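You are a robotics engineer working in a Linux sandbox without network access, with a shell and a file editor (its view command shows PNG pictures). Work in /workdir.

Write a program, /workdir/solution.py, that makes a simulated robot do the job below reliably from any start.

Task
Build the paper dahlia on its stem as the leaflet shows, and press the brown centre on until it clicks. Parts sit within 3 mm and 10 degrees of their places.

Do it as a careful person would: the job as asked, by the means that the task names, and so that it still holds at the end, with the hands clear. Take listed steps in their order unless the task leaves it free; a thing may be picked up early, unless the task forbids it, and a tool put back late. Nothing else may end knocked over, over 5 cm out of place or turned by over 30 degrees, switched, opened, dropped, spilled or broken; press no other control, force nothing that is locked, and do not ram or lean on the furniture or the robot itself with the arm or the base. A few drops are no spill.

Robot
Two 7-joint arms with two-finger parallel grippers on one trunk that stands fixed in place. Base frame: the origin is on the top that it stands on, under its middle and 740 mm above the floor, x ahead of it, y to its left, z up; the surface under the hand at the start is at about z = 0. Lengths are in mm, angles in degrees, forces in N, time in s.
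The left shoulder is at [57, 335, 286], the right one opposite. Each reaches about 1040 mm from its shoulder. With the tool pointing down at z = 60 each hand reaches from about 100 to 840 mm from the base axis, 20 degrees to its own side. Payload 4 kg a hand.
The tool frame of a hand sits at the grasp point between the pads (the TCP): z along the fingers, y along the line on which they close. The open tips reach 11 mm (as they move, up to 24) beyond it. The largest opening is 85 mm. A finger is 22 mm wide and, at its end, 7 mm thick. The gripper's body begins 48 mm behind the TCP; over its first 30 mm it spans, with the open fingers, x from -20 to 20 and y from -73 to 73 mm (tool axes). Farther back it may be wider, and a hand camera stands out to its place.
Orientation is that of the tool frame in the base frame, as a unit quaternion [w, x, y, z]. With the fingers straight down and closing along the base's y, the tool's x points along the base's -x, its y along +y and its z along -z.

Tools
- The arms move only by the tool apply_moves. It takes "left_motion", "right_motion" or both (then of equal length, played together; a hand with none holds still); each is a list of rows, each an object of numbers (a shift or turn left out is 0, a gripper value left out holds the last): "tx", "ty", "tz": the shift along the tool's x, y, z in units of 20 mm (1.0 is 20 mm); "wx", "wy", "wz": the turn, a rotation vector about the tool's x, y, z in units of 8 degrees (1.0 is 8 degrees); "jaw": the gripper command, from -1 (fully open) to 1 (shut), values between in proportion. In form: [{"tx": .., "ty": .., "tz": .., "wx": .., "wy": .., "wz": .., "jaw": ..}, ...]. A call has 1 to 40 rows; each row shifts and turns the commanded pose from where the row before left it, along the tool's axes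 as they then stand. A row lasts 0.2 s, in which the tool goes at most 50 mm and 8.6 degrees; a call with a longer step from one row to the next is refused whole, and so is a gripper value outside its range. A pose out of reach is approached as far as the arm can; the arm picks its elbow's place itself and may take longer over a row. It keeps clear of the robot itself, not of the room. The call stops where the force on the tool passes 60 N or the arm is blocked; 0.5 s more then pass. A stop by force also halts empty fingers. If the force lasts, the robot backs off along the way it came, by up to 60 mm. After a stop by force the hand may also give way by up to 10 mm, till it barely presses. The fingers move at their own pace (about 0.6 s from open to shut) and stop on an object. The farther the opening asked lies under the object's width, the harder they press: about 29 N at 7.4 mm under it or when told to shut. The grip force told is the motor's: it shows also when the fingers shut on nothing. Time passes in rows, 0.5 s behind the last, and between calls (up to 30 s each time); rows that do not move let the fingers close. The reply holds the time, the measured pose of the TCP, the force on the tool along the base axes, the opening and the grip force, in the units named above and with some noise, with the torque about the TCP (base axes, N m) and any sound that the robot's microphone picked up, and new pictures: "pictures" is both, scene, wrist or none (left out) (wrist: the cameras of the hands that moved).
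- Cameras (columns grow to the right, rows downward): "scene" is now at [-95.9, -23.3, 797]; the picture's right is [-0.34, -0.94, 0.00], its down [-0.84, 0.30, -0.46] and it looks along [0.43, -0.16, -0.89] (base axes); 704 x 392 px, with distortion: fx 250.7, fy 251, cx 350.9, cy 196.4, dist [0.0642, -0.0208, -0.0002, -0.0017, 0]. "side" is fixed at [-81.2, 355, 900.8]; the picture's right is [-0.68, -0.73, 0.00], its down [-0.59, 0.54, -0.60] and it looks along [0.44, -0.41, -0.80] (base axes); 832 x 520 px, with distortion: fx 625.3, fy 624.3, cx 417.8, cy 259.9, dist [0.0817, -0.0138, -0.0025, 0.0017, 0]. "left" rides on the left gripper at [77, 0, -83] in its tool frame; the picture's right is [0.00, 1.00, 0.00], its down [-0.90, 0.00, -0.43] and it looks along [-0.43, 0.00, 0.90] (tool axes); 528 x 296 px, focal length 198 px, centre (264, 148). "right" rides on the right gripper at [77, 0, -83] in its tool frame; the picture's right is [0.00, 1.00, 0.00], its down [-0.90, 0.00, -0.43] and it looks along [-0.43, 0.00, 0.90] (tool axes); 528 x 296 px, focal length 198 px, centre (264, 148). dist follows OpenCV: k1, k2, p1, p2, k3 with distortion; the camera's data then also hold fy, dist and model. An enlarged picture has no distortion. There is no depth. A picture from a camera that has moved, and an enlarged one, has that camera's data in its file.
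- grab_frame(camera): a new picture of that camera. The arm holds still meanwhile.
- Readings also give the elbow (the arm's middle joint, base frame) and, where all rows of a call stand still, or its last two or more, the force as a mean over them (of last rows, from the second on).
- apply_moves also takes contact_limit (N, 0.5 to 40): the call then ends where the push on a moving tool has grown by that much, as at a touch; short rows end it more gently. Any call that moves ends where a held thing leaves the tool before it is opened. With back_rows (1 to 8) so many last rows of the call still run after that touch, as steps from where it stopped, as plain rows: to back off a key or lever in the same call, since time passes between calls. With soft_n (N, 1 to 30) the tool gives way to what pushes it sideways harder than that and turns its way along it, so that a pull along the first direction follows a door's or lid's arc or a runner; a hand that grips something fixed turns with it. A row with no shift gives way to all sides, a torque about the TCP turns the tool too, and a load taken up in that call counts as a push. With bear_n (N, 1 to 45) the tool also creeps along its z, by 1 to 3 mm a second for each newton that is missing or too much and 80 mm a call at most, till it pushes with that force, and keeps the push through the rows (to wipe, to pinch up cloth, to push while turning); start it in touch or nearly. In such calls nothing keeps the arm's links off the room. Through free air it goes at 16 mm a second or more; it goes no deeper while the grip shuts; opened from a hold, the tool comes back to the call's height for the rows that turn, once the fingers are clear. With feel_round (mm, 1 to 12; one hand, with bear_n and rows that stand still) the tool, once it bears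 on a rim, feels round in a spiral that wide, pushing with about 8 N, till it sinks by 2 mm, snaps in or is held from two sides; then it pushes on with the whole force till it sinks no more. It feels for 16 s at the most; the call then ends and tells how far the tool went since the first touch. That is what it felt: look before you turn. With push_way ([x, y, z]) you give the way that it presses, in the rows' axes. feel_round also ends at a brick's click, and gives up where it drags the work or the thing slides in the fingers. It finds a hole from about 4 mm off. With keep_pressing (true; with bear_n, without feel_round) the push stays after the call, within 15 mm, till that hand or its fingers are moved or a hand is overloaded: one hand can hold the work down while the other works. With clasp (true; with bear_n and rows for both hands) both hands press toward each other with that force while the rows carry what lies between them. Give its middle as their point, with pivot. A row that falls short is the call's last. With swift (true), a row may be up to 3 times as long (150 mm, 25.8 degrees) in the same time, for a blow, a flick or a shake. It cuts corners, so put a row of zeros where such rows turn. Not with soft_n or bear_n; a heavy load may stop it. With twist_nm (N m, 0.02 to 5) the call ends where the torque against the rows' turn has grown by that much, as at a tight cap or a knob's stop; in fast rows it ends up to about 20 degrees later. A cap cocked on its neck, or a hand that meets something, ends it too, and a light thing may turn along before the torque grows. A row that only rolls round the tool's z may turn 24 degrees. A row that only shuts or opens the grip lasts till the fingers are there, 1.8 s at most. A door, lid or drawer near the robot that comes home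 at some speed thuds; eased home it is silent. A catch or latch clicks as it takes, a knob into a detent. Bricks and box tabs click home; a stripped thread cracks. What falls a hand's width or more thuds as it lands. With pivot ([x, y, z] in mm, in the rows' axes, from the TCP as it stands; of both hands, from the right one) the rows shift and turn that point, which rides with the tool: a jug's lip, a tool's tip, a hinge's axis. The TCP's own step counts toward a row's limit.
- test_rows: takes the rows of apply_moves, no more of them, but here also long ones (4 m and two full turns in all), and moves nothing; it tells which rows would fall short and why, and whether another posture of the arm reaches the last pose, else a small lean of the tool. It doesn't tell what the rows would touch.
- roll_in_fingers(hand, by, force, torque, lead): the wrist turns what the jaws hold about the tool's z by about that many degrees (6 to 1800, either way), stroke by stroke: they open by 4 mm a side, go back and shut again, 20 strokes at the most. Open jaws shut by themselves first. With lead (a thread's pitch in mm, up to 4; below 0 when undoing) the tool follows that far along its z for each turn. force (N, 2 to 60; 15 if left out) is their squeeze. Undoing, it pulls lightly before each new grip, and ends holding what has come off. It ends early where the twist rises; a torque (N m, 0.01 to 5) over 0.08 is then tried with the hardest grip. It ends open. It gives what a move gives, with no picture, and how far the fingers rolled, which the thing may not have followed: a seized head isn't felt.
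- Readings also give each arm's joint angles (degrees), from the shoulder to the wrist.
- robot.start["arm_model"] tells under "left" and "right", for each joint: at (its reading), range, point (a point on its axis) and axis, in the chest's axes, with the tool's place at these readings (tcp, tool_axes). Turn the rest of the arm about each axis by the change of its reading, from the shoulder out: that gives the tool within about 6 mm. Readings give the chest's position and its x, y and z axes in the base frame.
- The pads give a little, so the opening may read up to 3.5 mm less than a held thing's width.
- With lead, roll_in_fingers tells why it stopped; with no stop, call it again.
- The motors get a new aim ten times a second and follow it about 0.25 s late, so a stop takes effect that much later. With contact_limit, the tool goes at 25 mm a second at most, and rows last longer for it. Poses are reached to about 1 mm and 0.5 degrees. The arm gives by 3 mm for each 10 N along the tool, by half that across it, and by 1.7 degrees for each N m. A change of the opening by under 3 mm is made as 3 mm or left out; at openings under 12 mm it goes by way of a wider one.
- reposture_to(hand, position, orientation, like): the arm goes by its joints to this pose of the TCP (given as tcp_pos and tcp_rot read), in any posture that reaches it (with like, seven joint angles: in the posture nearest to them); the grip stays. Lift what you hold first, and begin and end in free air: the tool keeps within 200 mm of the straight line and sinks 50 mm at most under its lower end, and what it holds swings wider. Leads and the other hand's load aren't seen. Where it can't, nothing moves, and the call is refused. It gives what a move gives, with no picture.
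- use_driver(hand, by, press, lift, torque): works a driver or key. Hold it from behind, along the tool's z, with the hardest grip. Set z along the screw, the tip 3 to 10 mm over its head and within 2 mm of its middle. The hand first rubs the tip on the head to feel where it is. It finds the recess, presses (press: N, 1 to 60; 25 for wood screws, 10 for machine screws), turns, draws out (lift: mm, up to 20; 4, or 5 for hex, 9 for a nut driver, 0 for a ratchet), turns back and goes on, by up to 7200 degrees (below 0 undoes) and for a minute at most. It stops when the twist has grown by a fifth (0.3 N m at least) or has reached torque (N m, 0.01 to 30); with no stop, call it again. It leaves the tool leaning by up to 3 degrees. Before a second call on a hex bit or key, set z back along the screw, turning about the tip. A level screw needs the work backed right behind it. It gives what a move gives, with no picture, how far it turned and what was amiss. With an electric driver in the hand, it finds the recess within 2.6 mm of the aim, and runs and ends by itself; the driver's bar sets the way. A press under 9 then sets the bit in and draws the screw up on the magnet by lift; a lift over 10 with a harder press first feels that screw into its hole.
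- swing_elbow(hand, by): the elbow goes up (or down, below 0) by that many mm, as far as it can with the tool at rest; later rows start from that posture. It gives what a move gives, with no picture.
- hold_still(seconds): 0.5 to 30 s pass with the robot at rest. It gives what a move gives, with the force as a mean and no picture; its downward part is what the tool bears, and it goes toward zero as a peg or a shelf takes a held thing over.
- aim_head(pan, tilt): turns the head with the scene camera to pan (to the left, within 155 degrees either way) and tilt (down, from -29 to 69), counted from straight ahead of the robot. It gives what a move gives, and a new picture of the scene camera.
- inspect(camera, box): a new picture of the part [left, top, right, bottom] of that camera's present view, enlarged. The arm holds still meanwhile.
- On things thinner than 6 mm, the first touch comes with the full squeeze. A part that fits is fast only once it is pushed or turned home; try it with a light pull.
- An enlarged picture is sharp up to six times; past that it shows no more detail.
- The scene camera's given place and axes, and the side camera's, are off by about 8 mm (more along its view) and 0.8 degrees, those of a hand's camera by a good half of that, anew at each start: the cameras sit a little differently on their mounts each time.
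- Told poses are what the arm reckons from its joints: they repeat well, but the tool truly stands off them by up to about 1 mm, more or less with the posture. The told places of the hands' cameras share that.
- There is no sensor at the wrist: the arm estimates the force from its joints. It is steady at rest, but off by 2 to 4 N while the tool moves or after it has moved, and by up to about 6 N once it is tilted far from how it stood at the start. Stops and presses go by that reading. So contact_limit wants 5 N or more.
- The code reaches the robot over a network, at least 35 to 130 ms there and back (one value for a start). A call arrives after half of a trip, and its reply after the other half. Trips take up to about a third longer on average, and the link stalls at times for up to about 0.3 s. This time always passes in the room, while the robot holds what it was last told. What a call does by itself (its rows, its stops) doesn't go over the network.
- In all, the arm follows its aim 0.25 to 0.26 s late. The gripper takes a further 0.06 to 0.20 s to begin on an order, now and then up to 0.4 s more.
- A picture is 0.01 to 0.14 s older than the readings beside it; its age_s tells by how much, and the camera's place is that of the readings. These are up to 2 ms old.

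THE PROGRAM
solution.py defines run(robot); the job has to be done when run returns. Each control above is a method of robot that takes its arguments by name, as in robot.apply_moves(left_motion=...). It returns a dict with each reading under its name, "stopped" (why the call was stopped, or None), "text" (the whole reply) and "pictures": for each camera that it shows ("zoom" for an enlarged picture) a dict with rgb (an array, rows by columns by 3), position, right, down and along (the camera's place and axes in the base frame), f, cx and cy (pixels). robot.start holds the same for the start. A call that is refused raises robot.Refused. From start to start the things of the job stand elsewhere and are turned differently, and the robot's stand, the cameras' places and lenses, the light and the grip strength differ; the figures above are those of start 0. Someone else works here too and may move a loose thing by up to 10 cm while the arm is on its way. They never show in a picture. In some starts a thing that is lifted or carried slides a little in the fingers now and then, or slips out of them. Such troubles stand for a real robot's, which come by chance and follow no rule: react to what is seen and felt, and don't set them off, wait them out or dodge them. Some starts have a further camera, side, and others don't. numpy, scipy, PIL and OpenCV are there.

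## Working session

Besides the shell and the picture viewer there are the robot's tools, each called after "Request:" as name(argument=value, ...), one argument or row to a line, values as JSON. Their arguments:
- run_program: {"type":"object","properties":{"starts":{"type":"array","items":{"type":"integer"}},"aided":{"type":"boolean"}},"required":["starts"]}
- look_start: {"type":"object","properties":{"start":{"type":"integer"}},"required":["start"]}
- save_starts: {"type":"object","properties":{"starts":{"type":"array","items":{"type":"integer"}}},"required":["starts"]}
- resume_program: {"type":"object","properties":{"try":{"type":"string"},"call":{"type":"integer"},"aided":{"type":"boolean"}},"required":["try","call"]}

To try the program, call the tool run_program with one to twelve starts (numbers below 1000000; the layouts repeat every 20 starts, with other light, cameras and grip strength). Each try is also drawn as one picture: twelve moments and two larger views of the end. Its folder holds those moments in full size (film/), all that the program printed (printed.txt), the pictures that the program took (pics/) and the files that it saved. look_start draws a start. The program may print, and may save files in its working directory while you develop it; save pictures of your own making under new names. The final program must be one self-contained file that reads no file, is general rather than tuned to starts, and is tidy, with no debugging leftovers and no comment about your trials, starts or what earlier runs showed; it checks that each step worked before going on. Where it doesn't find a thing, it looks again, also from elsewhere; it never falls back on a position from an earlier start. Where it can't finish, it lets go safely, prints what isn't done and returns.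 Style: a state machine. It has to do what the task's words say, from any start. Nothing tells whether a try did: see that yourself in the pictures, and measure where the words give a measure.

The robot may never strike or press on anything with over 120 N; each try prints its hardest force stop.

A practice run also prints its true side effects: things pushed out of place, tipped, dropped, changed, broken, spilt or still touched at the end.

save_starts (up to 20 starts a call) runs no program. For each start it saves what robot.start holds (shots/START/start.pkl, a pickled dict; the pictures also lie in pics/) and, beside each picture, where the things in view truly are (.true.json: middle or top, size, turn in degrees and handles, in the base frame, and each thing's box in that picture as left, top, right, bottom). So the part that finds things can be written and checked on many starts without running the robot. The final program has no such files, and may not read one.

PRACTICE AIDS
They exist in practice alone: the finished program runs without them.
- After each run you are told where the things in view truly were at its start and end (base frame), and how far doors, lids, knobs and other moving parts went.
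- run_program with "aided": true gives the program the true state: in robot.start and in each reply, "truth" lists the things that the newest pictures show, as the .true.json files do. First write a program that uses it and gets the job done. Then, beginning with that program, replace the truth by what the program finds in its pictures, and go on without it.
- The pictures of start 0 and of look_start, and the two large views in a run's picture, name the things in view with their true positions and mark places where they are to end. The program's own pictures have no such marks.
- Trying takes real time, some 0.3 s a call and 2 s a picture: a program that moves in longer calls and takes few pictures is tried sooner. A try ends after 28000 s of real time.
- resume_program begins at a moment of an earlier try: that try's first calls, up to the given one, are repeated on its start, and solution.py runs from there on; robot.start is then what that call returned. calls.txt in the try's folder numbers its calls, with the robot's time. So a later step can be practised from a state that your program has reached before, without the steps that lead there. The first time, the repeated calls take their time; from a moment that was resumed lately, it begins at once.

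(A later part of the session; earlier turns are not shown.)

```bash
cd /workdir && sed -n 355,402p src/e_job.py; cat src/d_arm.py
```

```text
        return State.RECOVER

    def recover(self):
        """Gets the hand clear and picks the job up where it stands."""
        arm = self.arm
        if self.holding:
            arm.rise(step=8)
            worth_trying = self.setbacks % 4 and self.well_held(MOST_SKEW + 6)
            return State.ALIGN if worth_trying else State.SET_DOWN
        if self.held is not None:
            self.let_go(self.grip.width + 4)
        elif arm.pose.at[2] < TRAVEL_HEIGHT - 10:
            arm.go(arm.pose.shifted(BACK_OFF * arm.pose.axis), step=10)
        return State.FIND if self.calibrated else State.SURVEY

    def step_back(self):
        """Takes up the last finished step of the leaflet again."""
        self.todo.insert(0, self.room.built.pop())
        self.found = self.room.seat(self.part)
        self.steps_back, self.setbacks = self.steps_back + 1, 0
        return State.VERIFY

    def withdraw(self):
        """Gets clear, puts down what is still held, and parks both arms."""
        def put_down():
            if self.holding:
                self.set_down()

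        steps = [self.recover, put_down, put_down] if self.todo else []
        for step in steps + [arm.park for arm in self.arms]:
            try:
                step()
            except self.mishaps as setback:
                print(f'While withdrawing: {setback}')

    # Looking -----------------------------------------------------------------------------------

    def look_from_head(self, hidden=()):
        for arm in self.arms:
            self.use(arm).park()
        pan = (0, 12, -12)[self.setbacks % 3]
        whole = View(self.robot.aim_head(pan=pan, tilt=60)['pictures']['scene'])
        middle, half = whole.project(np.array([330, 0, 0])), whole.focal * [0.85, 0.45]
        picture = white_balanced(enlarge(self.robot, 'scene', middle, half, whole.size))
        return View(picture, np.append(self.scene_shift @ whole.camera.axes, np.zeros(3)), hidden)

    def look_twice(self, lead, radius):
        """Views of a place from two sides, or none if no hand gets there."""

# ---------------------------------------------------------------------------------------------
# The arms
#
# A hand's pose has its origin at the TCP, z towards the wrist and y along the closing line.
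# ---------------------------------------------------------------------------------------------

WIDE_OPEN = 85.0
TRAVEL_HEIGHT = 230.0
WRIST = np.array([0, 0, 309.4])
WRIST_RANGE = (252.0, 724.0)
PLAIN_POSTURE = [-15.0, 20.0, -50.0, 85.0, 15.0, 85.0, 140.0]
HAND_CAMERA = Pose((-77, 0, 83), turn(0, 154.5, 0) @ turn(0, 0, 90))
HAND_FOCAL, HAND_PICTURE = 198.0, np.array([528, 296])
HAND_BALLS = np.array([(0, -40, 62, 26), (0, 40, 62, 26), (-82, -10, 92, 25), (-82, 10, 92, 25),
                       (-55, -25, 175, 30), (-55, 25, 175, 30),
                       *((0, 0, height, 48) for height in range(110, 340, 45))])


def finger_length(opening):
    """How far the fingertips reach beyond the TCP."""
    return np.interp(opening, (19, 25, 40, 55, 70, 85), (24, 23.8, 22.6, 20, 16.2, 10.8))


def finger_bodies(opening):
    """Convex bodies around the fingers and their links."""
    tip, pad = -finger_length(opening), opening / 2
    finger = [(12, pad, tip - 1), (12, pad + 8.5, tip - 1), (9, pad + 15, tip + 5),
              (12, pad, tip + 44), (10, pad + 17, tip + 44)]
    links = [(19, pad, tip + 47), (10, pad + 38, tip + 43), (22, 5, 66), (16, 0.45 * pad + 60, 64)]
    return [np.vstack([np.multiply(body, (front, side, 1)) for front in (1, -1)])
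            for body in (finger, links) for side in (1, -1)]


def enlarge(robot, camera, middle, half, size):
    """A new picture of the box around a pixel, as far as it lies within the camera's view."""
    middle = np.clip(middle, 0, size)
    box = np.clip([middle - half, middle + half], 0, size).round().astype(int)
    return robot.inspect(camera=camera, box=box.ravel().tolist())['pictures']['zoom']


def row_of(change):
    """The row of apply_moves that changes a hand's pose like this."""
    numbers = [*FINGERS_DOWN @ change.at / 20, *FINGERS_DOWN @ turn_vector(change.axes) / 8]
    return dict(zip(('tx', 'ty', 'tz', 'wx', 'wy', 'wz'), map(float, numbers)))


class Arm:
    """One arm. mount corrects its camera's pose, and bias is its error in placing the stem."""

    def __init__(self, robot, side):
        self.robot, self.side = robot, side
        self.sign = 1 if side == 'left' else -1
        self.shoulder = np.array([57, 335 * self.sign, 286])
        self.rest = Pose((400, 500 * self.sign, 420)).spun(70 * self.sign)
        self.mount = np.zeros(6)
        self.bias = np.zeros(3)
        self.sounds = ''
        self.note(robot.start)
        self.asked_opening = self.opening
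        self.home = self.wound((420, 260 * self.sign, 380), 40)

    def note(self, reply):
        w, *vector = reply[f'{self.side}_tcp_rot']
        angle = np.degrees(2 * np.arctan2(norm(vector), w))
        tool = turn(*angle * unit(np.array(vector)))
        self.pose = Pose(reply[f'{self.side}_tcp_pos'], tool @ FINGERS_DOWN)
        self.opening = reply[f'{self.side}_width']
        self.grip_force = reply[f'{self.side}_grasp_force']
        self.joints = np.array(reply[f'{self.side}_joint angles'])
        self.sounds += str(reply.get('heard', ''))

    def heading(self, pose):
        return bearing(pose(WRIST) - self.shoulder)

    def winding(self, pose):
        """How far the wrist is rolled from the end of its range: 0 to 360."""
        return self.sign * (pose.yaw - self.heading(pose)) % 360

    def wound(self, at, winding):
        """The upright hand at this place, with the wrist rolled that far."""
        return Pose(at).spun(self.heading(Pose(at)) + self.sign * winding)

    def slack(self, pose):
        """How far the wrist is from being too near the shoulder or too far from it."""
        distance = norm(pose(WRIST) - self.shoulder)
        return min(distance - WRIST_RANGE[0], WRIST_RANGE[1] - distance)

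    def rows(self, goals, step, angle):
        """Rows that lead through the goals and roll the wrist the way that its range allows."""
        here, rows = self.pose, []
        guess = self.heading(here) + self.sign * (180 - self.joints[-1])
        yaw = guess + wrap(here.yaw - guess)
        for goal in goals:
            roll = wrap(goal.yaw - yaw)
            if abs(roll) > 30:
                roll = self.heading(goal) + self.sign * self.winding(goal) - yaw
            start, lean, shift = here.at, lean_to(here.axis), goal.at - here.at
            tip = lean_to(goal.axis) - lean
            count = int(max(norm(shift) / step, (abs(roll) + norm(tip)) / angle)) + 1
            for share in np.arange(1, count + 1) / count:
                axes = turn(*lean + share * tip) @ turn(0, 0, yaw + share * roll)
                there = Pose(start + share * shift, axes)
                rows.append(row_of(here.inverse() @ there))
                here = there
            yaw += roll
        return rows

    def play(self, rows, **limits):
        """Returns why the rows were stopped, or None."""
        for first in range(0, len(rows), 40):
            motion = {f'{self.side}_motion': rows[first:first + 40]}
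            reply = self.robot.apply_moves(**motion, **limits)
            self.note(reply)
            if reply['stopped']:
                return reply['stopped']
        return None

    def reaches(self, *goals):
        reply = self.robot.test_rows(**{f'{self.side}_motion': self.rows(goals, 150, 40)})
        return 'short' not in reply['text']

    def go(self, *goals, step=45):
        stopped = self.play(self.rows(goals, step, 8))
        if stopped:
            raise Setback(f'the {self.side} arm was stopped: {stopped}')
        if not self.pose.is_near(goals[-1], 25, 10):
            raise FellShort(f'the {self.side} arm fell short')

    def rise(self, step):
        """Goes up to travel height, righting the hand and veering where it cannot go straight."""
        if self.pose.at[2] < TRAVEL_HEIGHT - 10:
            top = self.pose.raised_to(TRAVEL_HEIGHT)
            veer = unit(self.rest.at - top.at)
            others = [Pose(top.at + far * veer).spun(top.yaw) for far in (0, 50, 100)]
            self.go(next(filter(self.reaches, [top, *others]), top), step=step)

    def travel(self, goal, step=45):
        """Goes to a goal at travel height or above."""
        self.rise(step)
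        self.go(goal, step=step)

    def park(self):
        """Goes out of the way, with the shoulder's joints far from the ends of their ranges."""
        if norm(self.pose.at - self.rest.at) > 30:
            self.travel(self.rest)
        if np.abs(self.joints - PLAIN_POSTURE)[:3].max() > 70:
            self.unwind(step=45)
            self.go(self.rest)

    def unwind(self, step=25):
        """Goes as near to home as its posture lets it, and on by the joints to a plain posture."""
        self.rise(step=8)
        self.play(self.rows([self.home], step, 8))
        vector = turn_vector(self.home.axes @ FINGERS_DOWN)
        half = np.radians(norm(vector) / 2)
        orientation = np.append(np.cos(half), np.sin(half) * unit(vector))
        self.note(self.robot.reposture_to(hand=self.side, position=self.home.at.tolist(),
                                          orientation=orientation.tolist(),
                                          like=PLAIN_POSTURE))

    def settle(self, goal):
        """Creeps up on a nearby goal, against the friction of the joints."""
        for _ in range(6):
            if self.pose.is_near(goal, 0.45, 0.6):
                return
            error = goal.at - self.pose.at
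            self.go(goal.shifted(-0.25 * error * (norm(error) < 2)), step=10)

    def feel(self, shift, limit=6):
        """Shifts the hand gently and returns how much of the way a touch has left undone."""
        goal, way, left = self.pose.shifted(shift), unit(shift), np.inf
        for _ in range(4):
            stopped = self.play(self.rows([goal], 2, 2), contact_limit=limit)
            before, left = left, (goal.at - self.pose.at) @ way
            if not stopped or left < 2.5 or before - left < 1:
                break
            self.go(self.pose.shifted(-3 * way))
        return left

    def set_opening(self, opening):
        if max(abs(opening - self.opening), abs(opening - self.asked_opening)) > 3:
            self.asked_opening = opening
            self.play([{'jaw': float(1 - 2 * opening / WIDE_OPEN)}])

    def close(self, grip):
        """Narrows the opening try by try until the pads just touch, so that they do not strike."""
        for opening in grip.width - 0.6 * np.arange(1, 10):
            self.set_opening(opening + 4)
            self.set_opening(opening)
            if self.grip_force > 0.6 or self.opening > opening + 0.9:
                break
        self.set_opening(opening - grip.squeeze)

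    def holds(self, grip):
        return max(self.asked_opening + 1.2, grip.width - 6) < self.opening < grip.width + 3

    def look(self, point=None, radius=None, hidden=()):
        """A view from the hand's camera, enlarged around the point if there is one."""
        self.note(self.robot.hold_still(seconds=0.5))
        if point is None:
            picture = self.robot.grab_frame(camera=self.side)['pictures'][self.side]
        else:
            x, y, depth = (self.pose @ HAND_CAMERA).inverse()(point)
            middle = HAND_PICTURE / 2 + HAND_FOCAL * np.array([x, y]) / depth
            half = max(HAND_FOCAL * radius / depth, 25)
            picture = enlarge(self.robot, self.side, middle, half, HAND_PICTURE)
        fingers = [self.pose(body) for body in finger_bodies(self.opening)]
        return View(picture, self.mount, [*hidden, *fingers])
```

```bash
cd /workdir && cat src/a_geometry.py; cat exp/drop2.py exp/resume.py exp/go.py; cat exp/p.py
```

```text
"""Builds the paper dahlia on its stem and presses the brown centre on.

The head camera finds the things on the table. The hand cameras, calibrated on the stem, measure
each part where it lies, in the fingers and on the stem, by matching a model of its shape.
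Lengths are in mm, angles in degrees, forces in N.
"""
import heapq
from dataclasses import dataclass
from enum import Enum, auto
from itertools import product

import cv2
import numpy as np
from scipy.optimize import least_squares

# ---------------------------------------------------------------------------------------------
# Geometry
# ---------------------------------------------------------------------------------------------

UP = np.array([0.0, 0.0, 1.0])
FINGERS_DOWN = np.diag([-1.0, 1.0, -1.0])


def norm(vectors):
    return np.linalg.norm(vectors, axis=-1)


def unit(vectors):
    return vectors / np.maximum(norm(vectors), 1e-9)[..., None]


def wrap(angle, period=360.0):
    return (angle + period / 2) % period - period / 2


def bearing(vector):
    return np.degrees(np.arctan2(vector[1], vector[0]))


def turn(x, y, z):
    """The rotation matrix of a rotation vector."""
    return cv2.Rodrigues(np.radians([x, y, z]))[0]


def turn_vector(matrix):
    return np.degrees(cv2.Rodrigues(matrix)[0].ravel())


def lean_to(axis):
    """The rotation vector that takes the vertical to this axis by the shortest way."""
    hinge = np.array([1e-7 - axis[1], axis[0], 0])
    return unit(hinge) * np.degrees(np.arctan2(norm(hinge), axis[2]))


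def circle(radius, height, count):
    angles = np.arange(count) * 2 * np.pi / count
    return np.stack([radius * np.cos(angles), radius * np.sin(angles), np.full(count, height)], 1)


def solid(profile, count=32):
    """Points on a body of revolution, given as (radius, height) pairs."""
    return np.vstack([circle(radius, height, count) for radius, height in profile])


class Pose:
    """A place and three axes. Calling it maps points from its own frame to the outer one."""

    def __init__(self, at=(0, 0, 0), axes=np.eye(3)):
        self.at, self.axes = np.array(at, float), axes

    def __call__(self, points):
        return np.asarray(points) @ self.axes.T + self.at

    def __matmul__(self, other):
        return Pose(self(other.at), self.axes @ other.axes)

    def inverse(self):
        return Pose(-self.at @ self.axes, self.axes.T)

    def shifted(self, shift):
        return Pose(self.at + shift, self.axes)

    def raised_to(self, height):
        return Pose([*self.at[:2], height], self.axes)

    def spun(self, angle):
        return Pose(self.at, self.axes @ turn(0, 0, angle))

    def turned(self, vector, pivot):
        """Turned by a rotation vector about a point, both in the outer frame."""
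        return Pose(pivot, turn(*vector)) @ self.shifted(-pivot)

    def nudged(self, step):
        """Shifted by the first three numbers and turned by the last three, in the outer axes."""
        return Pose(self.at + step[:3], turn(*step[3:]) @ self.axes)

    def is_near(self, other, distance, angle):
        error = self.inverse() @ other
        return norm(error.at) < distance and norm(turn_vector(error.axes)) < angle

    @property
    def axis(self):
        return self.axes[:, 2]

    @property
    def tilt(self):
        return norm(lean_to(self.axis))

    @property
    def yaw(self):
        return bearing((turn(*-lean_to(self.axis)) @ self.axes)[:, 0])


# ---------------------------------------------------------------------------------------------
# The kit
# ---------------------------------------------------------------------------------------------

MAT_TOP = 9.0
STAND_FOOT = ((52, 0), (52, 28))
COLLAR_RADIUS, COLLAR_TOP = 12.0, 85.0
PIN_TOP = 155.0
PIN = ((3, COLLAR_TOP), (3, PIN_TOP - 3), (1.5, PIN_TOP))
LEAVES = np.array(list(product((-69, 69), (-20, 20), (42, 72)))) @ turn(0, 0, 22).T
HUB_HEIGHT, HOLE_RADIUS = 10.0, 3.2
HUB = ((10, 0), (10, HUB_HEIGHT))
CAP = ((11.9, 0.4), (11.9, 20.8), (9, 25.5))
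LEAFLET_HEIGHT, LEAFLET_SLOPE = 265.0, 0.52


def petal_ring(fold, length, slopes, half_widths, cup, short=None):
    """The four-cornered faces of a ring of petals, with a long petal along x.

    slopes and half_widths run from a petal's root to its tip, and cup says how far its edges curl
    up. With short (share of the length, rise at the root, extra slope), a shorter petal stands
    between each two long ones.
    """
    steps = length * np.array([0.2, 0.2, 0.15, 0.15, 0.15, 0.15])
    width = np.array(half_widths)
    curl = cup * width ** 2 / width.max()
    kinds = []
    for share, rise, steeper in [(1, 0, 0)] + ([short] if short else []):
        slope = np.radians(np.add(slopes, steeper))
        out = 8.5 + np.append(0, np.cumsum(share * steps * np.cos(slope)))
        up = 1.5 + rise + np.append(0, np.cumsum(share * steps * np.sin(slope)))
        bend = np.interp(np.arange(7), np.arange(6) + 0.5, slope)
        edge = np.stack([out - curl * np.sin(bend), width, up + curl * np.cos(bend)], 1)
        kinds.append(np.stack([edge, np.stack([out, 0 * out, up], 1), edge * [1, -1, 1]], 1))
    petals = kinds * fold
    mesh = np.array([petal @ turn(0, 0, 360 * k / len(petals)).T for k, petal in enumerate(petals)])
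    corners = [mesh[:, :-1, :-1], mesh[:, 1:, :-1], mesh[:, 1:, 1:], mesh[:, :-1, 1:]]
    return np.stack(corners, 3).reshape(-1, 4, 3)


@dataclass
class Colour:
    hue: tuple
    saturation: tuple


@dataclass
class Grip:
    """How a part is held.

    The pads close at the height pinch, as far as out from its axis, and reach bite beyond. Once
    they touch it they are told to close by squeeze, which narrows the part by the share give.
    """
    width: float
    pinch: float
    bite: float
    opened: float
    squeeze: float
    give: float = 0.0
    out: float = 0.0

    @property
    def on_hub(self):
        return self.pinch < HUB_HEIGHT and not self.out


@dataclass(eq=False)
class Part:
    """A part's frame has its origin under the middle of its core and its z along the hole.

    rim is the grip across two long petals, for a ring that lies upside down.
    """
    name: str
    colour: Colour
    fold: int
    faces: np.ndarray
    core: tuple
    grip: Grip
    rim: Grip = None

    def __post_init__(self):
        self.points = np.vstack([self.faces.reshape(-1, 3), solid(self.core)])
        self.radius = norm(self.points[:, :2]).max()
        self.height = self.points[:, 2].max()
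        self.middle = UP * self.height / 2
        self.period = 360 / self.fold
        self.is_ring = len(self.faces) > 0


def hub_grip(bite):
    return Grip(width=20, pinch=8, bite=bite, opened=25, squeeze=8)


def rim_grip(width, out, pinch):
    return Grip(width, pinch, bite=4, opened=min(width + 8, 85), squeeze=3.4, out=out)


LEAF_GREEN = Colour((68, 123), (0.42, 1))
MAT_GREEN = Colour((132, 186), (0.23, 0.8))

CALYX = Part('calyx', LEAF_GREEN, 6,
             petal_ring(6, 46.4, (10, 5, 3, 2, 5, 2), (2.1, 3.5, 4.9, 7.3, 10.5, 7.2, 1.7), 0.09),
             HUB, hub_grip(4), rim_grip(61, 37, 5.5))
LARGEST = Part('largest petal ring', Colour((315, 348), (0.6, 1)), 7,
               petal_ring(7, 73.8, (1, 5, 9, 12, 13, 9), (3.7, 5.9, 8.4, 13.1, 13.4, 7.8, 0.5),
                          0.13, (0.92, 0.7, 0.8)),
               HUB, hub_grip(4), rim_grip(77, 60, 8.5))
LARGE = Part('large petal ring', Colour((344, 365), (0.72, 1)), 7,
             petal_ring(7, 62.5, (-2, 8, 19, 28, 33, 27), (3.5, 5.3, 8.4, 13.7, 13.9, 8.4, 2.3),
                        0.1, (0.924, 0.5, 1.8)),
             HUB, hub_grip(3.7), rim_grip(68, 54, 16))
MEDIUM = Part('medium petal ring', Colour((3, 29), (0.55, 1)), 6,
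              petal_ring(6, 57.3, (2, 15, 31, 46, 52, 44), (2.6, 5.1, 8.2, 12.2, 11.5, 6.3, 1),
                         0.14, (0.933, 0.6, 2.6)),
              HUB, hub_grip(3.3), rim_grip(63, 43, 24))
SMALL = Part('small petal ring', Colour((335, 378), (0.17, 0.68)), 6,
             petal_ring(6, 49.5, (0, 9, 40, 60, 72, 69), (2.7, 3.5, 5.7, 8.9, 9.6, 6.6, 2),
                        0.38, (0.96, -0.1, 3.9)),
             HUB, hub_grip(3), rim_grip(52, 38, 24))
STAMENS = Part('stamen ring', Colour((27, 62), (0.5, 1)), 10,
               petal_ring(10, 29.1, (-4, 38, 59, 70, 80, 83), (2.4, 1.5, 2.3, 2.9, 2.9, 2.3, 1.4),
                          0.39, (0.951, 0.6, 3.8)),
               HUB, Grip(width=48.8, pinch=21, bite=6, opened=56, squeeze=3.4, give=0.014))
CENTRE = Part('brown centre', Colour((2, 36), (0.5, 1)), 360, np.zeros((0, 4, 3)),
              CAP, Grip(width=24, pinch=20, bite=6, opened=36, squeeze=8))

LEAFLET_ORDER = (CALYX, LARGEST, LARGE, MEDIUM, SMALL, STAMENS, CENTRE)


import random as _rnd
_D = {'done': {}, 'rng': None}
_travel = Arm.travel
def _dtravel(self, goal, step=45):
    b = _T['b']
    if _D['rng'] is None: _D['rng'] = _rnd.Random(float(self.robot.start['left_tcp_pos'][0]) + float(self.robot.start['pictures']['scene']['rgb'].sum()) + SEED)
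    rng = _D['rng']
    if b and b.held is not None and _T['state'] == 'align' and self.holds(b.grip):
        n = _D['done'][b.part.name] = _D['done'].get(b.part.name, 0) + 1
        far = norm((goal.at - self.pose.at)[:2])
        if n <= NDROP.get(b.part.name.split()[0], 0) and far > 60 and rng.random() < PDROP:
            r = min(far, rng.uniform(8, (b.room.flower_radius() + b.part.radius) * RMAX))
            rows = self.rows([goal], 3, 8); k = max(1, int(len(rows) * (1 - r / far)))
            here = self.pose
            for row in rows[:k]:
                v = list(row.values()); here = here @ Pose(FINGERS_DOWN @ v[:3] * 20, turn(*FINGERS_DOWN @ v[3:] * 8))
            self.go(here, step=30); w = self.asked_opening
            self.play([{'jaw': float(1 - 2 * (b.part.grip.width + 4) / 85)}]); self.robot.hold_still(seconds=0.5)
            self.play([{'jaw': float(1 - 2 * w / 85)}])
            print('DROP %s at %s r=%.0f' % (b.part.name, self.pose.at - b.room.stand.at, r))
            raise Setback('dropped')
    return _travel(self, goal, step)
Arm.travel = _dtravel

import re as _re
def _nums(s): return [float(x) for x in _re.findall(r'-?\d+\.?\d*', s)]
def resumed(robot, folder, name):
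    lines = open('/workdir/runs/%s/log.txt' % folder).read().split('\n')
    b = Builder(_Spy(robot)); _T['b'] = b
    n = _nums(next(l for l in lines if l.startswith('   mat at')))
    room = b.room = Room.__new__(Room)
    room.mat, room.mat_reach = Pose(n[0:3]).spun(n[5]), np.array(n[6:8])
    room.stand = Pose(n[8:11], room.mat.axes); room.leaflet, room.leaflet_reach = Pose(n[11:14]).spun(n[16]), n[17]
    ms = [_nums(l) for l in lines if l.startswith('   mount')][-2:]
    middle = np.mean([m[6:9] for m in ms], 0)
    for arm, m in zip(b.arms, ms): arm.mount = np.array(m[:6]); arm.bias = np.array(m[6:9]) - middle
    b.scene_shift = middle - room.stand.at; room.move_stand_to(middle); b.calibrated = True
    k = [p.name.split()[0] for p in LEAFLET_ORDER].index(name)
    room.built, b.todo, room.loose = list(LEAFLET_ORDER[:k]), list(LEAFLET_ORDER[k:]), {}
    return b

def run(robot):
    b = resumed(robot, FOLDER, NAME); first = b.part
    b.survey = lambda: State.FIND
    if STOP:
        def stop(): print('STOP', _tr(first)); return State.DONE
        b.align = stop; b.withdraw = lambda: None
    b.run()
SEED, PDROP, RMAX = 11, 0.4, 1.3
NDROP = dict(calyx=1, largest=1, large=1, medium=1, small=1, stamen=1, brown=2)
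```

```bash
cd /workdir && ls runs/048_start198 | head -20; ls runs/048_start198/pics | tail -30; grep -n -v -e ELBOW -e '   choose' runs/048_start198/log.txt | grep -n -e 'brown' -e 'mat at' | head -80
```

```text
calls.txt
d001_examine_calyx.jpg
d001_examine_calyx.pkl
d002_grasp_calyx.jpg
d002_grasp_calyx.pkl
d003_lift_calyx.jpg
d003_lift_calyx.pkl
d004_align_calyx.jpg
d004_align_calyx.pkl
d005_align_calyx.jpg
d005_align_calyx.pkl
d006_seat_calyx.jpg
d006_seat_calyx.pkl
d007_verify_calyx.jpg
d007_verify_calyx.pkl
d008_examine_largest.jpg
d008_examine_largest.pkl
d009_grasp_largest.jpg
d009_grasp_largest.pkl
d010_lift_largest.jpg
957_zoom.json
957_zoom.png
961_zoom.json
961_zoom.png
964_zoom.json
964_zoom.png
967_left.json
967_left.png
970_left.json
970_left.png
973_left.json
973_left.png
976_left.json
976_left.png
980_right.json
980_right.png
983_right.json
983_right.png
986_right.json
986_right.png
989_right.json
989_right.png
991_scene.json
991_scene.png
992_zoom.json
992_zoom.png
996_zoom.json
996_zoom.png
999_zoom.json
999_zoom.png
2:2:   mat at[310.   22.1   9. ] lean[0. 0.] yaw -89.6 [369.9 150.4] stand [263.5  26.1   9. ] leaflet at[492.  53.   0.] lean[0. 0.] yaw 0.0 215.0
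172:184:[find] brown centre #460 t=581.9 left
174:188:[examine] brown centre #463 t=587.8 right
176:195:[grasp] brown centre #470 t=598.1 right
181:221:[lift] brown centre #492 t=627.6 right
183:226:[set_down] brown centre #497 t=632.3 right
185:234:[find] brown centre #503 t=647.3 right
187:238:[examine] brown centre #506 t=653.4 right
189:246:[grasp] brown centre #514 t=665.6 right
194:269:[lift] brown centre #533 t=688.6 right
196:274:[align] brown centre #538 t=693.3 right
198:280:DROP brown centre at [ -7.2  29.7 222.1] r=31
199:281:brown centre, align: dropped
200:282:[recover] brown centre #543 t=698.6 right
201:285:[find] brown centre #545 t=701.4 right
203:289:[examine] brown centre #548 t=707.0 right
205:297:[grasp] brown centre #556 t=720.4 right
210:325:[lift] brown centre #580 t=749.9 right
212:330:[set_down] brown centre #585 t=754.4 right
214:338:[find] brown centre #591 t=769.6 right
216:342:[examine] brown centre #594 t=775.8 right
218:350:[grasp] brown centre #602 t=788.9 right
223:375:[lift] brown centre #623 t=813.9 right
225:380:[align] brown centre #628 t=818.5 right
227:386:DROP brown centre at [ -6.6  27.9 222.1] r=27
228:387:brown centre, align: dropped
229:388:[recover] brown centre #633 t=824.0 right
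230:391:[find] brown centre #635 t=827.0 right
232:395:[examine] brown centre #638 t=832.5 right
234:400:[grasp] brown centre #645 t=839.9 left
239:406:[lift] brown centre #659 t=863.1 left
242:409:[set_down] brown centre #664 t=867.5 left
244:412:brown centre, set_down: the left arm was stopped: stopped in row 21 (left hand): the held thing left the tool; the commanded pose is now the measured one
245:413:[recover] brown centre #666 t=873.4 left
246:414:[find] brown centre #668 t=876.2 left
248:416:[examine] brown centre #671 t=881.4 right
249:418:[examine] brown centre #671 t=881.4 right
250:421:[examine] brown centre #686 t=899.9 left
251:423:[examine] brown centre #698 t=918.1 left
252:424:brown centre, examine: it is nowhere in sight
253:425:[recover] brown centre #712 t=940.4 right
254:426:[find] brown centre #712 t=940.4 right
256:428:[examine] brown centre #715 t=944.9 right
257:430:[examine] brown centre #715 t=944.9 right
258:433:[examine] brown centre #729 t=962.5 right
259:435:[examine] brown centre #742 t=985.6 left
261:437:brown centre, examine: it is nowhere in sight
262:438:[recover] brown centre #758 t=1016.9 right
263:439:[find] brown centre #758 t=1016.9 right
265:441:[examine] brown centre #761 t=1021.4 right
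266:443:[examine] brown centre #761 t=1021.4 right
267:446:[examine] brown centre #775 t=1039.5 left
268:448:[examine] brown centre #787 t=1057.9 left
269:449:brown centre, examine: it is nowhere in sight
270:450:[recover] brown centre #800 t=1079.3 right
271:451:[find] brown centre #800 t=1079.3 right
274:454:[examine] brown centre #806 t=1094.8 right
275:456:[examine] brown centre #806 t=1094.8 right
276:459:[examine] brown centre #820 t=1113.1 right
277:461:[examine] brown centre #833 t=1134.9 left
278:462:brown centre, examine: it is nowhere in sight
279:463:[recover] brown centre #846 t=1156.2 right
280:464:[find] brown centre #846 t=1156.2 right
282:468:[examine] brown centre #849 t=1160.7 right
283:470:[examine] brown centre #849 t=1160.7 right
284:481:[examine] brown centre #863 t=1178.4 left
285:491:[examine] brown centre #875 t=1196.5 left
286:493:brown centre, examine: it is nowhere in sight
287:494:[recover] brown centre #888 t=1216.5 right
288:495:[find] brown centre #888 t=1216.5 right
291:498:[examine] brown centre #894 t=1229.8 right
292:500:[examine] brown centre #894 t=1229.8 right
293:503:[examine] brown centre #908 t=1246.6 left
294:505:[examine] brown centre #920 t=1263.1 left
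295:506:brown centre, examine: it is nowhere in sight
296:507:[recover] brown centre #933 t=1282.8 right
297:508:[find] brown centre #933 t=1282.8 right
299:510:[examine] brown centre #936 t=1287.8 right
300:512:[examine] brown centre #936 t=1287.8 right
301:515:[examine] brown centre #950 t=1306.2 right
```

```bash
cd /workdir && cat src/b_vision.py
```

```text
# ---------------------------------------------------------------------------------------------
# Seeing
# ---------------------------------------------------------------------------------------------

def sample(image, pixels):
    spots = pixels.reshape(len(pixels), -1, 2).astype(np.float32)
    values = cv2.remap(image, spots, None, cv2.INTER_LINEAR, borderMode=cv2.BORDER_REPLICATE)
    return values.reshape(pixels.shape[:-1] + image.shape[2:])


def disc(size):
    return cv2.getStructuringElement(cv2.MORPH_ELLIPSE, (int(size) | 1,) * 2)


def coloured(hsv, colour):
    """Where a picture has this colour, leaving out the faint tint that it casts into shadows."""
    hue, saturation, value = np.moveaxis(hsv, -1, 0)
    mask = (hue - colour.hue[0]) % 360 < colour.hue[1] - colour.hue[0]
    mask &= (saturation > colour.saturation[0]) & (saturation <= colour.saturation[1])
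    chroma = saturation * value
    mask &= chroma > 0.025
    return mask & (chroma > 0.14 * np.percentile(chroma[mask], 75)) if mask.any() else mask


def white_balanced(picture):
    """The picture without the colour cast that its palest things show."""
    rgb = np.asarray(picture['rgb'], np.float32)
    paleness = rgb.min(2) * (rgb.max(2) < 250)
    tint = np.median(unit(rgb[paleness >= np.percentile(paleness, 93)]), 0)
    return {**picture, 'rgb': rgb * tint.mean() / tint}


class View:
    """A picture with its camera. mount corrects the told camera pose; hidden bodies are ignored."""

    def __init__(self, picture, mount=np.zeros(6), hidden=()):
        self.image = cv2.GaussianBlur(np.asarray(picture['rgb'], np.float32), (0, 0), 0.8)
        self.hsv = cv2.cvtColor(self.image / 255, cv2.COLOR_RGB2HSV)
        self.size = np.array(self.image.shape[1::-1])
        self.focal = np.array([picture['f'], picture.get('fy', picture['f'])], float)
        self.middle = np.array([picture['cx'], picture['cy']]) - 0.5
        axes = np.stack([picture['right'], picture['down'], picture['along']], 1)
        self.told = Pose(picture['position'], axes)
        self.remount(mount)
        self.usable = 1 - self.draw(hulls=hidden)

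    def hide(self, part, pose):
        drawn = self.draw(pose(part.faces), [pose(solid(part.core))])
        self.usable *= 1 - cv2.dilate(drawn, np.ones((5, 5)))

    def keep_dark(self, colour, size):
        """Greys out all but the dark patches of this colour that are so many pixels wide."""
        mask, value = coloured(self.hsv, colour), self.hsv[..., 2]
        if mask.any():
            dark = (mask & (value < 0.66 * np.percentile(value[mask], 90))).astype(np.uint8)
            self.hsv[..., 1] *= cv2.morphologyEx(dark, cv2.MORPH_OPEN, disc(size))

    def remount(self, mount):
        self.camera = self.told @ Pose(mount[:3], turn(*mount[3:]))

    def project(self, points):
        seen = (points - self.camera.at) @ self.camera.axes
        return self.middle + self.focal * seen[..., :2] / np.maximum(seen[..., 2:], 1)

    def ray(self, pixel):
        return self.camera.axes @ unit(np.append((pixel - self.middle) / self.focal, 1))

    def scale(self, point):
        """Pixels for each mm at this point."""
        return self.focal[0] / max((point - self.camera.at) @ self.camera.axis, 1)

    def shows(self, pixels):
        inside = ((pixels > 2) & (pixels < self.size - 3)).all(-1)
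        return inside & (sample(self.usable, pixels) > 0.5)

    def draw(self, faces=(), hulls=(), shrink=1):
        """The mask that these faces and convex bodies cover."""
        def corners(points):
            pixels = (self.project(points) + 0.5) / shrink - 0.5
            return np.round(16 * np.clip(pixels, -3e4, 3e4)).astype(np.int32)

        mask = np.zeros(self.size[::-1] // shrink, np.uint8)
        for face in corners(faces) if len(faces) else ():
            cv2.fillConvexPoly(mask, face, 1, shift=4)
        for body in hulls:
            cv2.fillConvexPoly(mask, cv2.convexHull(corners(body)), 1, shift=4)
        return mask.astype(np.float32)

    def contrast(self, pixels, normals, offsets):
        """The colour step across an edge and the brightness, at each offset along its normal."""
        across = normals[:, None, None]
        along = across[..., ::-1] * [-1, 1] * np.arange(-3, 4, 1.5)[:, None]
        spots = pixels[:, None, None] + offsets[:, None, None] * across + along
        ahead = sample(self.image, spots + 0.75 * across).mean(2)
        behind = sample(self.image, spots - 0.75 * across).mean(2)
        return norm(ahead - behind), norm(ahead + behind) / 2

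    def find_edges(self, pixels, normals, reach):
        """For each pixel: how far along its normal the likeliest edge lies, and how sure it is."""
        offsets = np.arange(-np.ceil(reach) - 1, np.ceil(reach) + 1.1, 0.5)
        step, brightness = self.contrast(pixels, normals, offsets)
        peaks = (step[:, 1:-1] >= step[:, :-2]) & (step[:, 1:-1] > step[:, 2:])
        strength = np.pad(peaks, ((0, 0), (1, 1))) * step / (brightness + 40)
        best = (np.sqrt(strength) * np.exp(-0.5 * (offsets / reach) ** 2)).argmax(1)
        each = np.arange(len(best))
        before, at, after = (step[each, best + k] for k in (-1, 0, 1))
        between = 0.25 * (before - after) / np.minimum(before - 2 * at + after, -1e-9)
        sureness = np.clip((strength[each, best] - 0.008) / 0.04, 0, 1) * self.shows(pixels)
        return offsets[best] + np.clip(between, -0.5, 0.5), sureness


class Silhouettes:
    """Compares a part's model with the patches of its colour in some views."""

    LIKELY_ERROR = np.array([20, 20, 20, 30, 30, 30])

    def __init__(self, part, views, shrink=1):
        def shrunk(view, mask):
            size = tuple(int(side) for side in view.size // shrink)
            return cv2.resize(mask.astype(np.float32), size, interpolation=cv2.INTER_AREA)

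        self.part, self.views, self.shrink = part, views, shrink
        self.core = solid(part.core)
        self.masks = [shrunk(view, coloured(view.hsv, part.colour)) for view in views]
        self.usable = [shrunk(view, view.usable) for view in views]

    def drawn(self, pose):
        faces, core = pose(self.part.faces), pose(self.core)
        return [view.draw(faces, [core], self.shrink) for view in self.views]

    def misfit(self, pose, blur):
        """The difference between model and pictures, blurred by that many pixels."""
        skip = max(1, int(blur))
        return np.concatenate([
            cv2.GaussianBlur((drawn - mask) * usable, (0, 0), blur)[::skip, ::skip].ravel()
            for drawn, mask, usable in zip(self.drawn(pose), self.masks, self.usable)])

    def fit(self, pose, blurs):
        """Improves the pose by one Gauss-Newton step for each blur."""
        pixel = self.shrink / np.mean([view.scale(pose.at) for view in self.views])
        centred, back = pose @ Pose(self.part.middle), Pose(-self.part.middle)
        total = np.zeros(6)
        for blur in blurs:
            def misfit(step):
                return self.misfit(centred.nudged(total + step) @ back, blur)

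            probe = 0.5 * blur * pixel * np.repeat([1, np.degrees(1 / self.part.radius)], 3)
            error = misfit(np.zeros(6))
            slopes = np.stack([(misfit(step) - misfit(-step)) / 2 for step in np.diag(probe)], 1)
            weighted = slopes.T / (1 + (error / 0.5) ** 2)
            pull = 0.5 * (probe / self.LIKELY_ERROR) ** 2
            total -= probe * np.linalg.solve(weighted @ slopes + np.diag(pull + 1e-3),
                                             weighted @ error + pull * total / probe)
        return centred.nudged(total) @ back

    def cost(self, pose):
        return np.sum(self.misfit(pose, 1) ** 2)

    def best_spin(self, pose):
        count = 12 if self.part.is_ring else 1
        return min((pose.spun(self.part.period * k / count) for k in range(count)), key=self.cost)

    def overlap(self, pose):
        """Intersection over union in the worst view, not counting colour far from the model."""
        shares = []
        for view, drawn, mask, usable in zip(self.views, self.drawn(pose), self.masks, self.usable):
            margin = int(12 * view.scale(pose.at) / self.shrink) | 1
            near = cv2.dilate(drawn, np.ones((margin, margin))) * usable
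            both, either = (drawn * mask * near).sum(), (np.maximum(drawn, mask) * near).sum()
            shares.append(both / (either + 1))
        return min(shares)


def rim_edge(view, pose, radius, height, count):
    """Model points on a circle, with the edge's normals in the picture."""
    points = circle(radius, height, count)
    pixels = view.project(pose(points))
    return points, unit(np.roll(pixels, -1, 0) - np.roll(pixels, 1, 0))[:, ::-1] * [1, -1]


def hull_edge(view, pose, profile, count):
    """Model points on the outline of a body of revolution, with its normals in the picture."""
    points = solid(profile, 96)
    pixels = view.project(pose(points))
    order = cv2.convexHull(pixels.astype(np.float32), returnPoints=False)[:, 0]
    order = np.append(order, order[0])
    sides = np.diff(pixels[order], axis=0)
    run = np.append(0, np.cumsum(norm(sides)))
    at = (np.arange(count) + 0.5) * run[-1] / count
    spread = np.stack([np.interp(at, run, points[order, k]) for k in range(3)], 1)
    return spread, unit(sides[np.searchsorted(run, at) - 1])[:, ::-1] * [1, -1]


def joined(*edges):
    return tuple(np.vstack(column) for column in zip(*edges))


def stand_edges(view, pose):
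    return joined(hull_edge(view, pose, PIN, 90), hull_edge(view, pose, STAND_FOOT, 70),
                  rim_edge(view, pose, COLLAR_RADIUS, COLLAR_TOP, 40))


def petal_edge(view, pose, part):
    """Model points on the outline of the petals, with its normals in the picture."""
    roots, tips = (part.faces[:, ends].reshape(-1, 3) for ends in ([0, 3], [1, 2]))
    points = np.vstack([roots + share * (tips - roots) for share in (0.25, 0.75)])
    normals = unit(view.project(pose(tips)) - view.project(pose(roots)))[:, ::-1] * [1, -1]
    normals, pixels = np.vstack([normals, normals]), view.project(pose(points))
    covered = view.draw(pose(part.faces), [pose(solid(part.core))])
    free = sample(covered, pixels + 2.5 * normals) + sample(covered, pixels - 2.5 * normals)
    outline = np.abs(free - 1) < 0.3
    return points[outline], normals[outline]


def part_edges(part):
    """A function that gives the part's outline and the rims on the side that the camera sees."""
    def edges(view, pose):
        from_above = pose.inverse()(view.camera.at)[2] > part.middle[2]
        radius, height = part.core[-1 if from_above else 0]
        outline = petal_edge(view, pose, part) if part.is_ring else hull_edge(view, pose, CAP, 100)
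        rims = [rim_edge(view, pose, radius, height, 40)]
        if part.is_ring or not from_above:
            rims.append(rim_edge(view, pose, HOLE_RADIUS, height, 20))
        return joined(outline, *rims)
    return edges


def fit_edges(views, edges, place, give, reaches):
    """Fits the numbers from which place(numbers, view) makes a pose to the edges in the views.

    give is how far each number is likely to be from zero, and reaches is how far from the model
    an edge is sought in each round. Returns the numbers with the share of the model's edge that
    was found where it belongs.
    """
    def offsets(numbers):
        return np.concatenate([
            ((view.project(place(numbers, view)(points)) * normals).sum(1) - seen) / spread
            for view, (points, normals, seen, spread) in zip(views, matches)])

    def residuals(numbers):
        error = offsets(numbers)
        worth = weights * min(1, 50 * len(views) / len(weights))
        return np.append(np.sign(error) * np.sqrt(worth * np.log1p(error ** 2)), numbers / give)

    numbers, give = np.zeros(len(give)), np.array(give)
    for reach in reaches:
        matches, weights, shown = [], [], 0
        for view in views:
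            pose = place(numbers, view)
            points, normals = edges(view, pose)
            pixels = view.project(pose(points))
            span = max(reach * view.scale(pose(points.mean(0))), 1.5)
            offset, sureness = view.find_edges(pixels, normals, span)
            seen = (pixels * normals).sum(1) + offset
            matches.append((points, normals, seen, max(0.3 * span, 0.5)))
            weights = np.append(weights, sureness)
            shown += view.shows(pixels).sum()
        numbers = least_squares(residuals, numbers, x_scale=give, max_nfev=8).x
    return numbers, ((np.abs(offsets(numbers)) < 2) & (weights > 0.3)).sum() / max(shown, 1)


def fit_pose(views, edges, pose, give, reaches):
    step, share = fit_edges(views, edges, lambda step, _: pose.nudged(step), give, reaches)
    return pose.nudged(step), share


def scan_edges(view, edges, pose, span, pitch):
    """The level shift of the pose, within span, at which the model's edges have most contrast."""
    points, normals = edges(view, pose)
    line = np.arange(-span, span + 0.01, pitch)
    shifts = np.array(list(product(line, line, [0])))
    pixels = view.project(pose(points) + shifts[:, None])
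    gap = max(1, 0.7 * pitch * view.scale(pose.at))
    image = cv2.GaussianBlur(view.image, (0, 0), gap)
    ahead, behind = sample(image, pixels + gap * normals), sample(image, pixels - gap * normals)
    step = norm(ahead - behind) / (norm(ahead + behind) / 2 + 40)
    return pose.shifted(shifts[(np.minimum(step, 0.25) * view.shows(pixels)).sum(1).argmax()])


def calibrate(views, rough):
    """Finds a hand camera's mount and the stand's place that agree with all its views of it."""
    marks = np.vstack([circle(10, COLLAR_TOP, 4), circle(50, 28, 4), [UP * PIN_TOP] * 4])
    seen = []
    for view in views:
        near = scan_edges(view, stand_edges, rough, 20, 1.5)
        pose, _ = fit_pose([view], stand_edges, near, (5, 5, 4, 0.6, 0.6, 0.1), (3, 2, 1, 0.5))
        seen.append(view.project(pose(marks)))

    def place(numbers, view):
        view.remount(numbers[:6])
        return rough.shifted([*numbers[6:], 0])

    def mark_errors(numbers):
        placed = [place(numbers, view)(marks) for view in views]
        return np.ravel([view.project(points) - pixels
                         for view, points, pixels in zip(views, placed, seen)])

    first = least_squares(mark_errors, np.zeros(8), loss='soft_l1').x
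    rest, share = fit_edges(views, stand_edges, lambda rest, view: place(first + rest, view),
                            (5, 5, 5, 0.5, 0.5, 0.5, 5, 5), (1.5, 1, 0.5, 0.3))
    return (first + rest)[:6], place(first + rest, views[0]), share


def match(part, views, guesses, give=(3, 3, 3, 4, 4, 4)):
    """The pose, from any of the guesses, whose edges fit best, and the share of them that does."""
    edges = part_edges(part)
    fits = [fit_pose(views, edges, guess, give, (3, 2, 1.5, 1, 0.6)) for guess in guesses]
    pose, _ = max(fits, key=lambda fit: fit[1] + 0.02 * fit[0].axis[2])
    return fit_pose(views, edges, pose, give, (1, 0.6))


def colour_middle(part, views, near):
    """Where the views' rays to the patches of the part's colour meet, or None if one has none."""
    lines, sums = np.eye(3) * 1e-3, near * 1e-3
    for view in views:
        mask = (coloured(view.hsv, part.colour) * view.usable).astype(np.uint8)
        size = int(4 * view.scale(near)) | 1
        _, _, stats, middles = cv2.connectedComponentsWithStats(
            cv2.morphologyEx(mask, cv2.MORPH_CLOSE, np.ones((size, size))))
        if len(middles) < 2:
            return None
        appeal = stats[1:, cv2.CC_STAT_AREA] / (100 + norm(middles[1:] - view.project(near)))
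        ray = view.ray(middles[1 + appeal.argmax()])
        across = np.eye(3) - np.outer(ray, ray)
        lines, sums = lines + across, sums + across @ view.camera.at
    return np.linalg.solve(lines, sums) if views else None


def locate(part, views, near, guesses=()):
    """The pose of a part that lies somehow near this point, and how well its model fits."""
    middle = colour_middle(part, views, near)
    if middle is None:
        return Pose(near), 0
    if part.is_ring:
        leans = [*product([30], range(0, 360, 60)), *product([140], range(0, 360, 90))]
    else:
        leans = [*product([90], range(0, 360, 45))]
    poses = [Pose(middle, turn(0, 0, way) @ turn(lean, 0, 0)) @ Pose(-part.middle)
             for lean, way in [(0, 0), (180, 0), *leans]]

    rough, fine = Silhouettes(part, views, 4), Silhouettes(part, views, 2)
    poses = [rough.best_spin(rough.fit(pose, (5, 4, 3, 3))) for pose in poses]
    poses = sorted(poses, key=rough.cost)[:5]
    poses = [fine.best_spin(rough.fit(pose, (2, 1.5, 1))) for pose in poses]
    poses = sorted((fine.fit(pose, (2, 1.5, 1)) for pose in poses), key=fine.cost)[:3]
    poses.append(poses[0] @ Pose(2 * part.middle, turn(180, 0, 0)))
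    poses += [pose.spun(part.period / 2) for pose in poses]
    pose, share = match(part, views, [*poses, *guesses])
    return pose, share * (fine.overlap(pose) > 0.5)
```

```bash
cd /workdir && python3 mont.py pics/m198.png 2 1 0 runs/048_start198/pics/991_scene.png runs/048_start198/pics/992_zoom.png runs/048_start198/pics/967_left.png runs/048_start198/pics/970_left.png; cat mont.py; grep -n -A12 -e 'brown centre #671' runs/048_start198/log.txt | head -40
```

```text
import sys,cv2,numpy as np
# mont.py out cols scale flip files...
out,cols,sc,flip=sys.argv[1],int(sys.argv[2]),float(sys.argv[3]),int(sys.argv[4])
ims=[]
for f in sys.argv[5:]:
    im=cv2.imread(f)
    if flip==1: im=im[::-1,::-1].copy()
    if flip==2: im=im[:,max(0,im.shape[1]//2-im.shape[0]//2):im.shape[1]//2+im.shape[0]//2].copy()
    im=cv2.resize(im,None,fx=sc,fy=sc,interpolation=cv2.INTER_CUBIC if sc>1 else cv2.INTER_AREA)
    cv2.putText(im,f.split('/')[-1][:-4],(3,14),0,0.5,(0,255,255),1); ims.append(im)
H=max(i.shape[0] for i in ims);W=max(i.shape[1] for i in ims)
ims=[cv2.copyMakeBorder(i,0,H-i.shape[0],0,W-i.shape[1],0) for i in ims]
while len(ims)%cols: ims.append(np.zeros_like(ims[0]))
cv2.imwrite(out,np.vstack([np.hstack(ims[i:i+cols]) for i in range(0,len(ims),cols)]))
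416:[examine] brown centre #671 t=881.4 right
417-   choose: none
418:[examine] brown centre #671 t=881.4 right
419-   choose left at[264.8  25.2 274. ] lean[0. 0.] yaw 93.8 wind 150 slack 225  0.0s
420-   choose left at[264.8  25.2 274. ] lean[0. 0.] yaw 93.8 wind 150 slack 225  0.0s
421-[examine] brown centre #686 t=899.9 left
422-   choose: none
423-[examine] brown centre #698 t=918.1 left
424-brown centre, examine: it is nowhere in sight
425-[recover] brown centre #712 t=940.4 right
426-[find] brown centre #712 t=940.4 right
427-   joints [[-76, 35, -97, 74, 36, 107, 99], [-77, 29, -88, 74, 30, 103, 106]]
428-[examine] brown centre #715 t=944.9 right
429-   choose: none
430-[examine] brown centre #715 t=944.9 right
```

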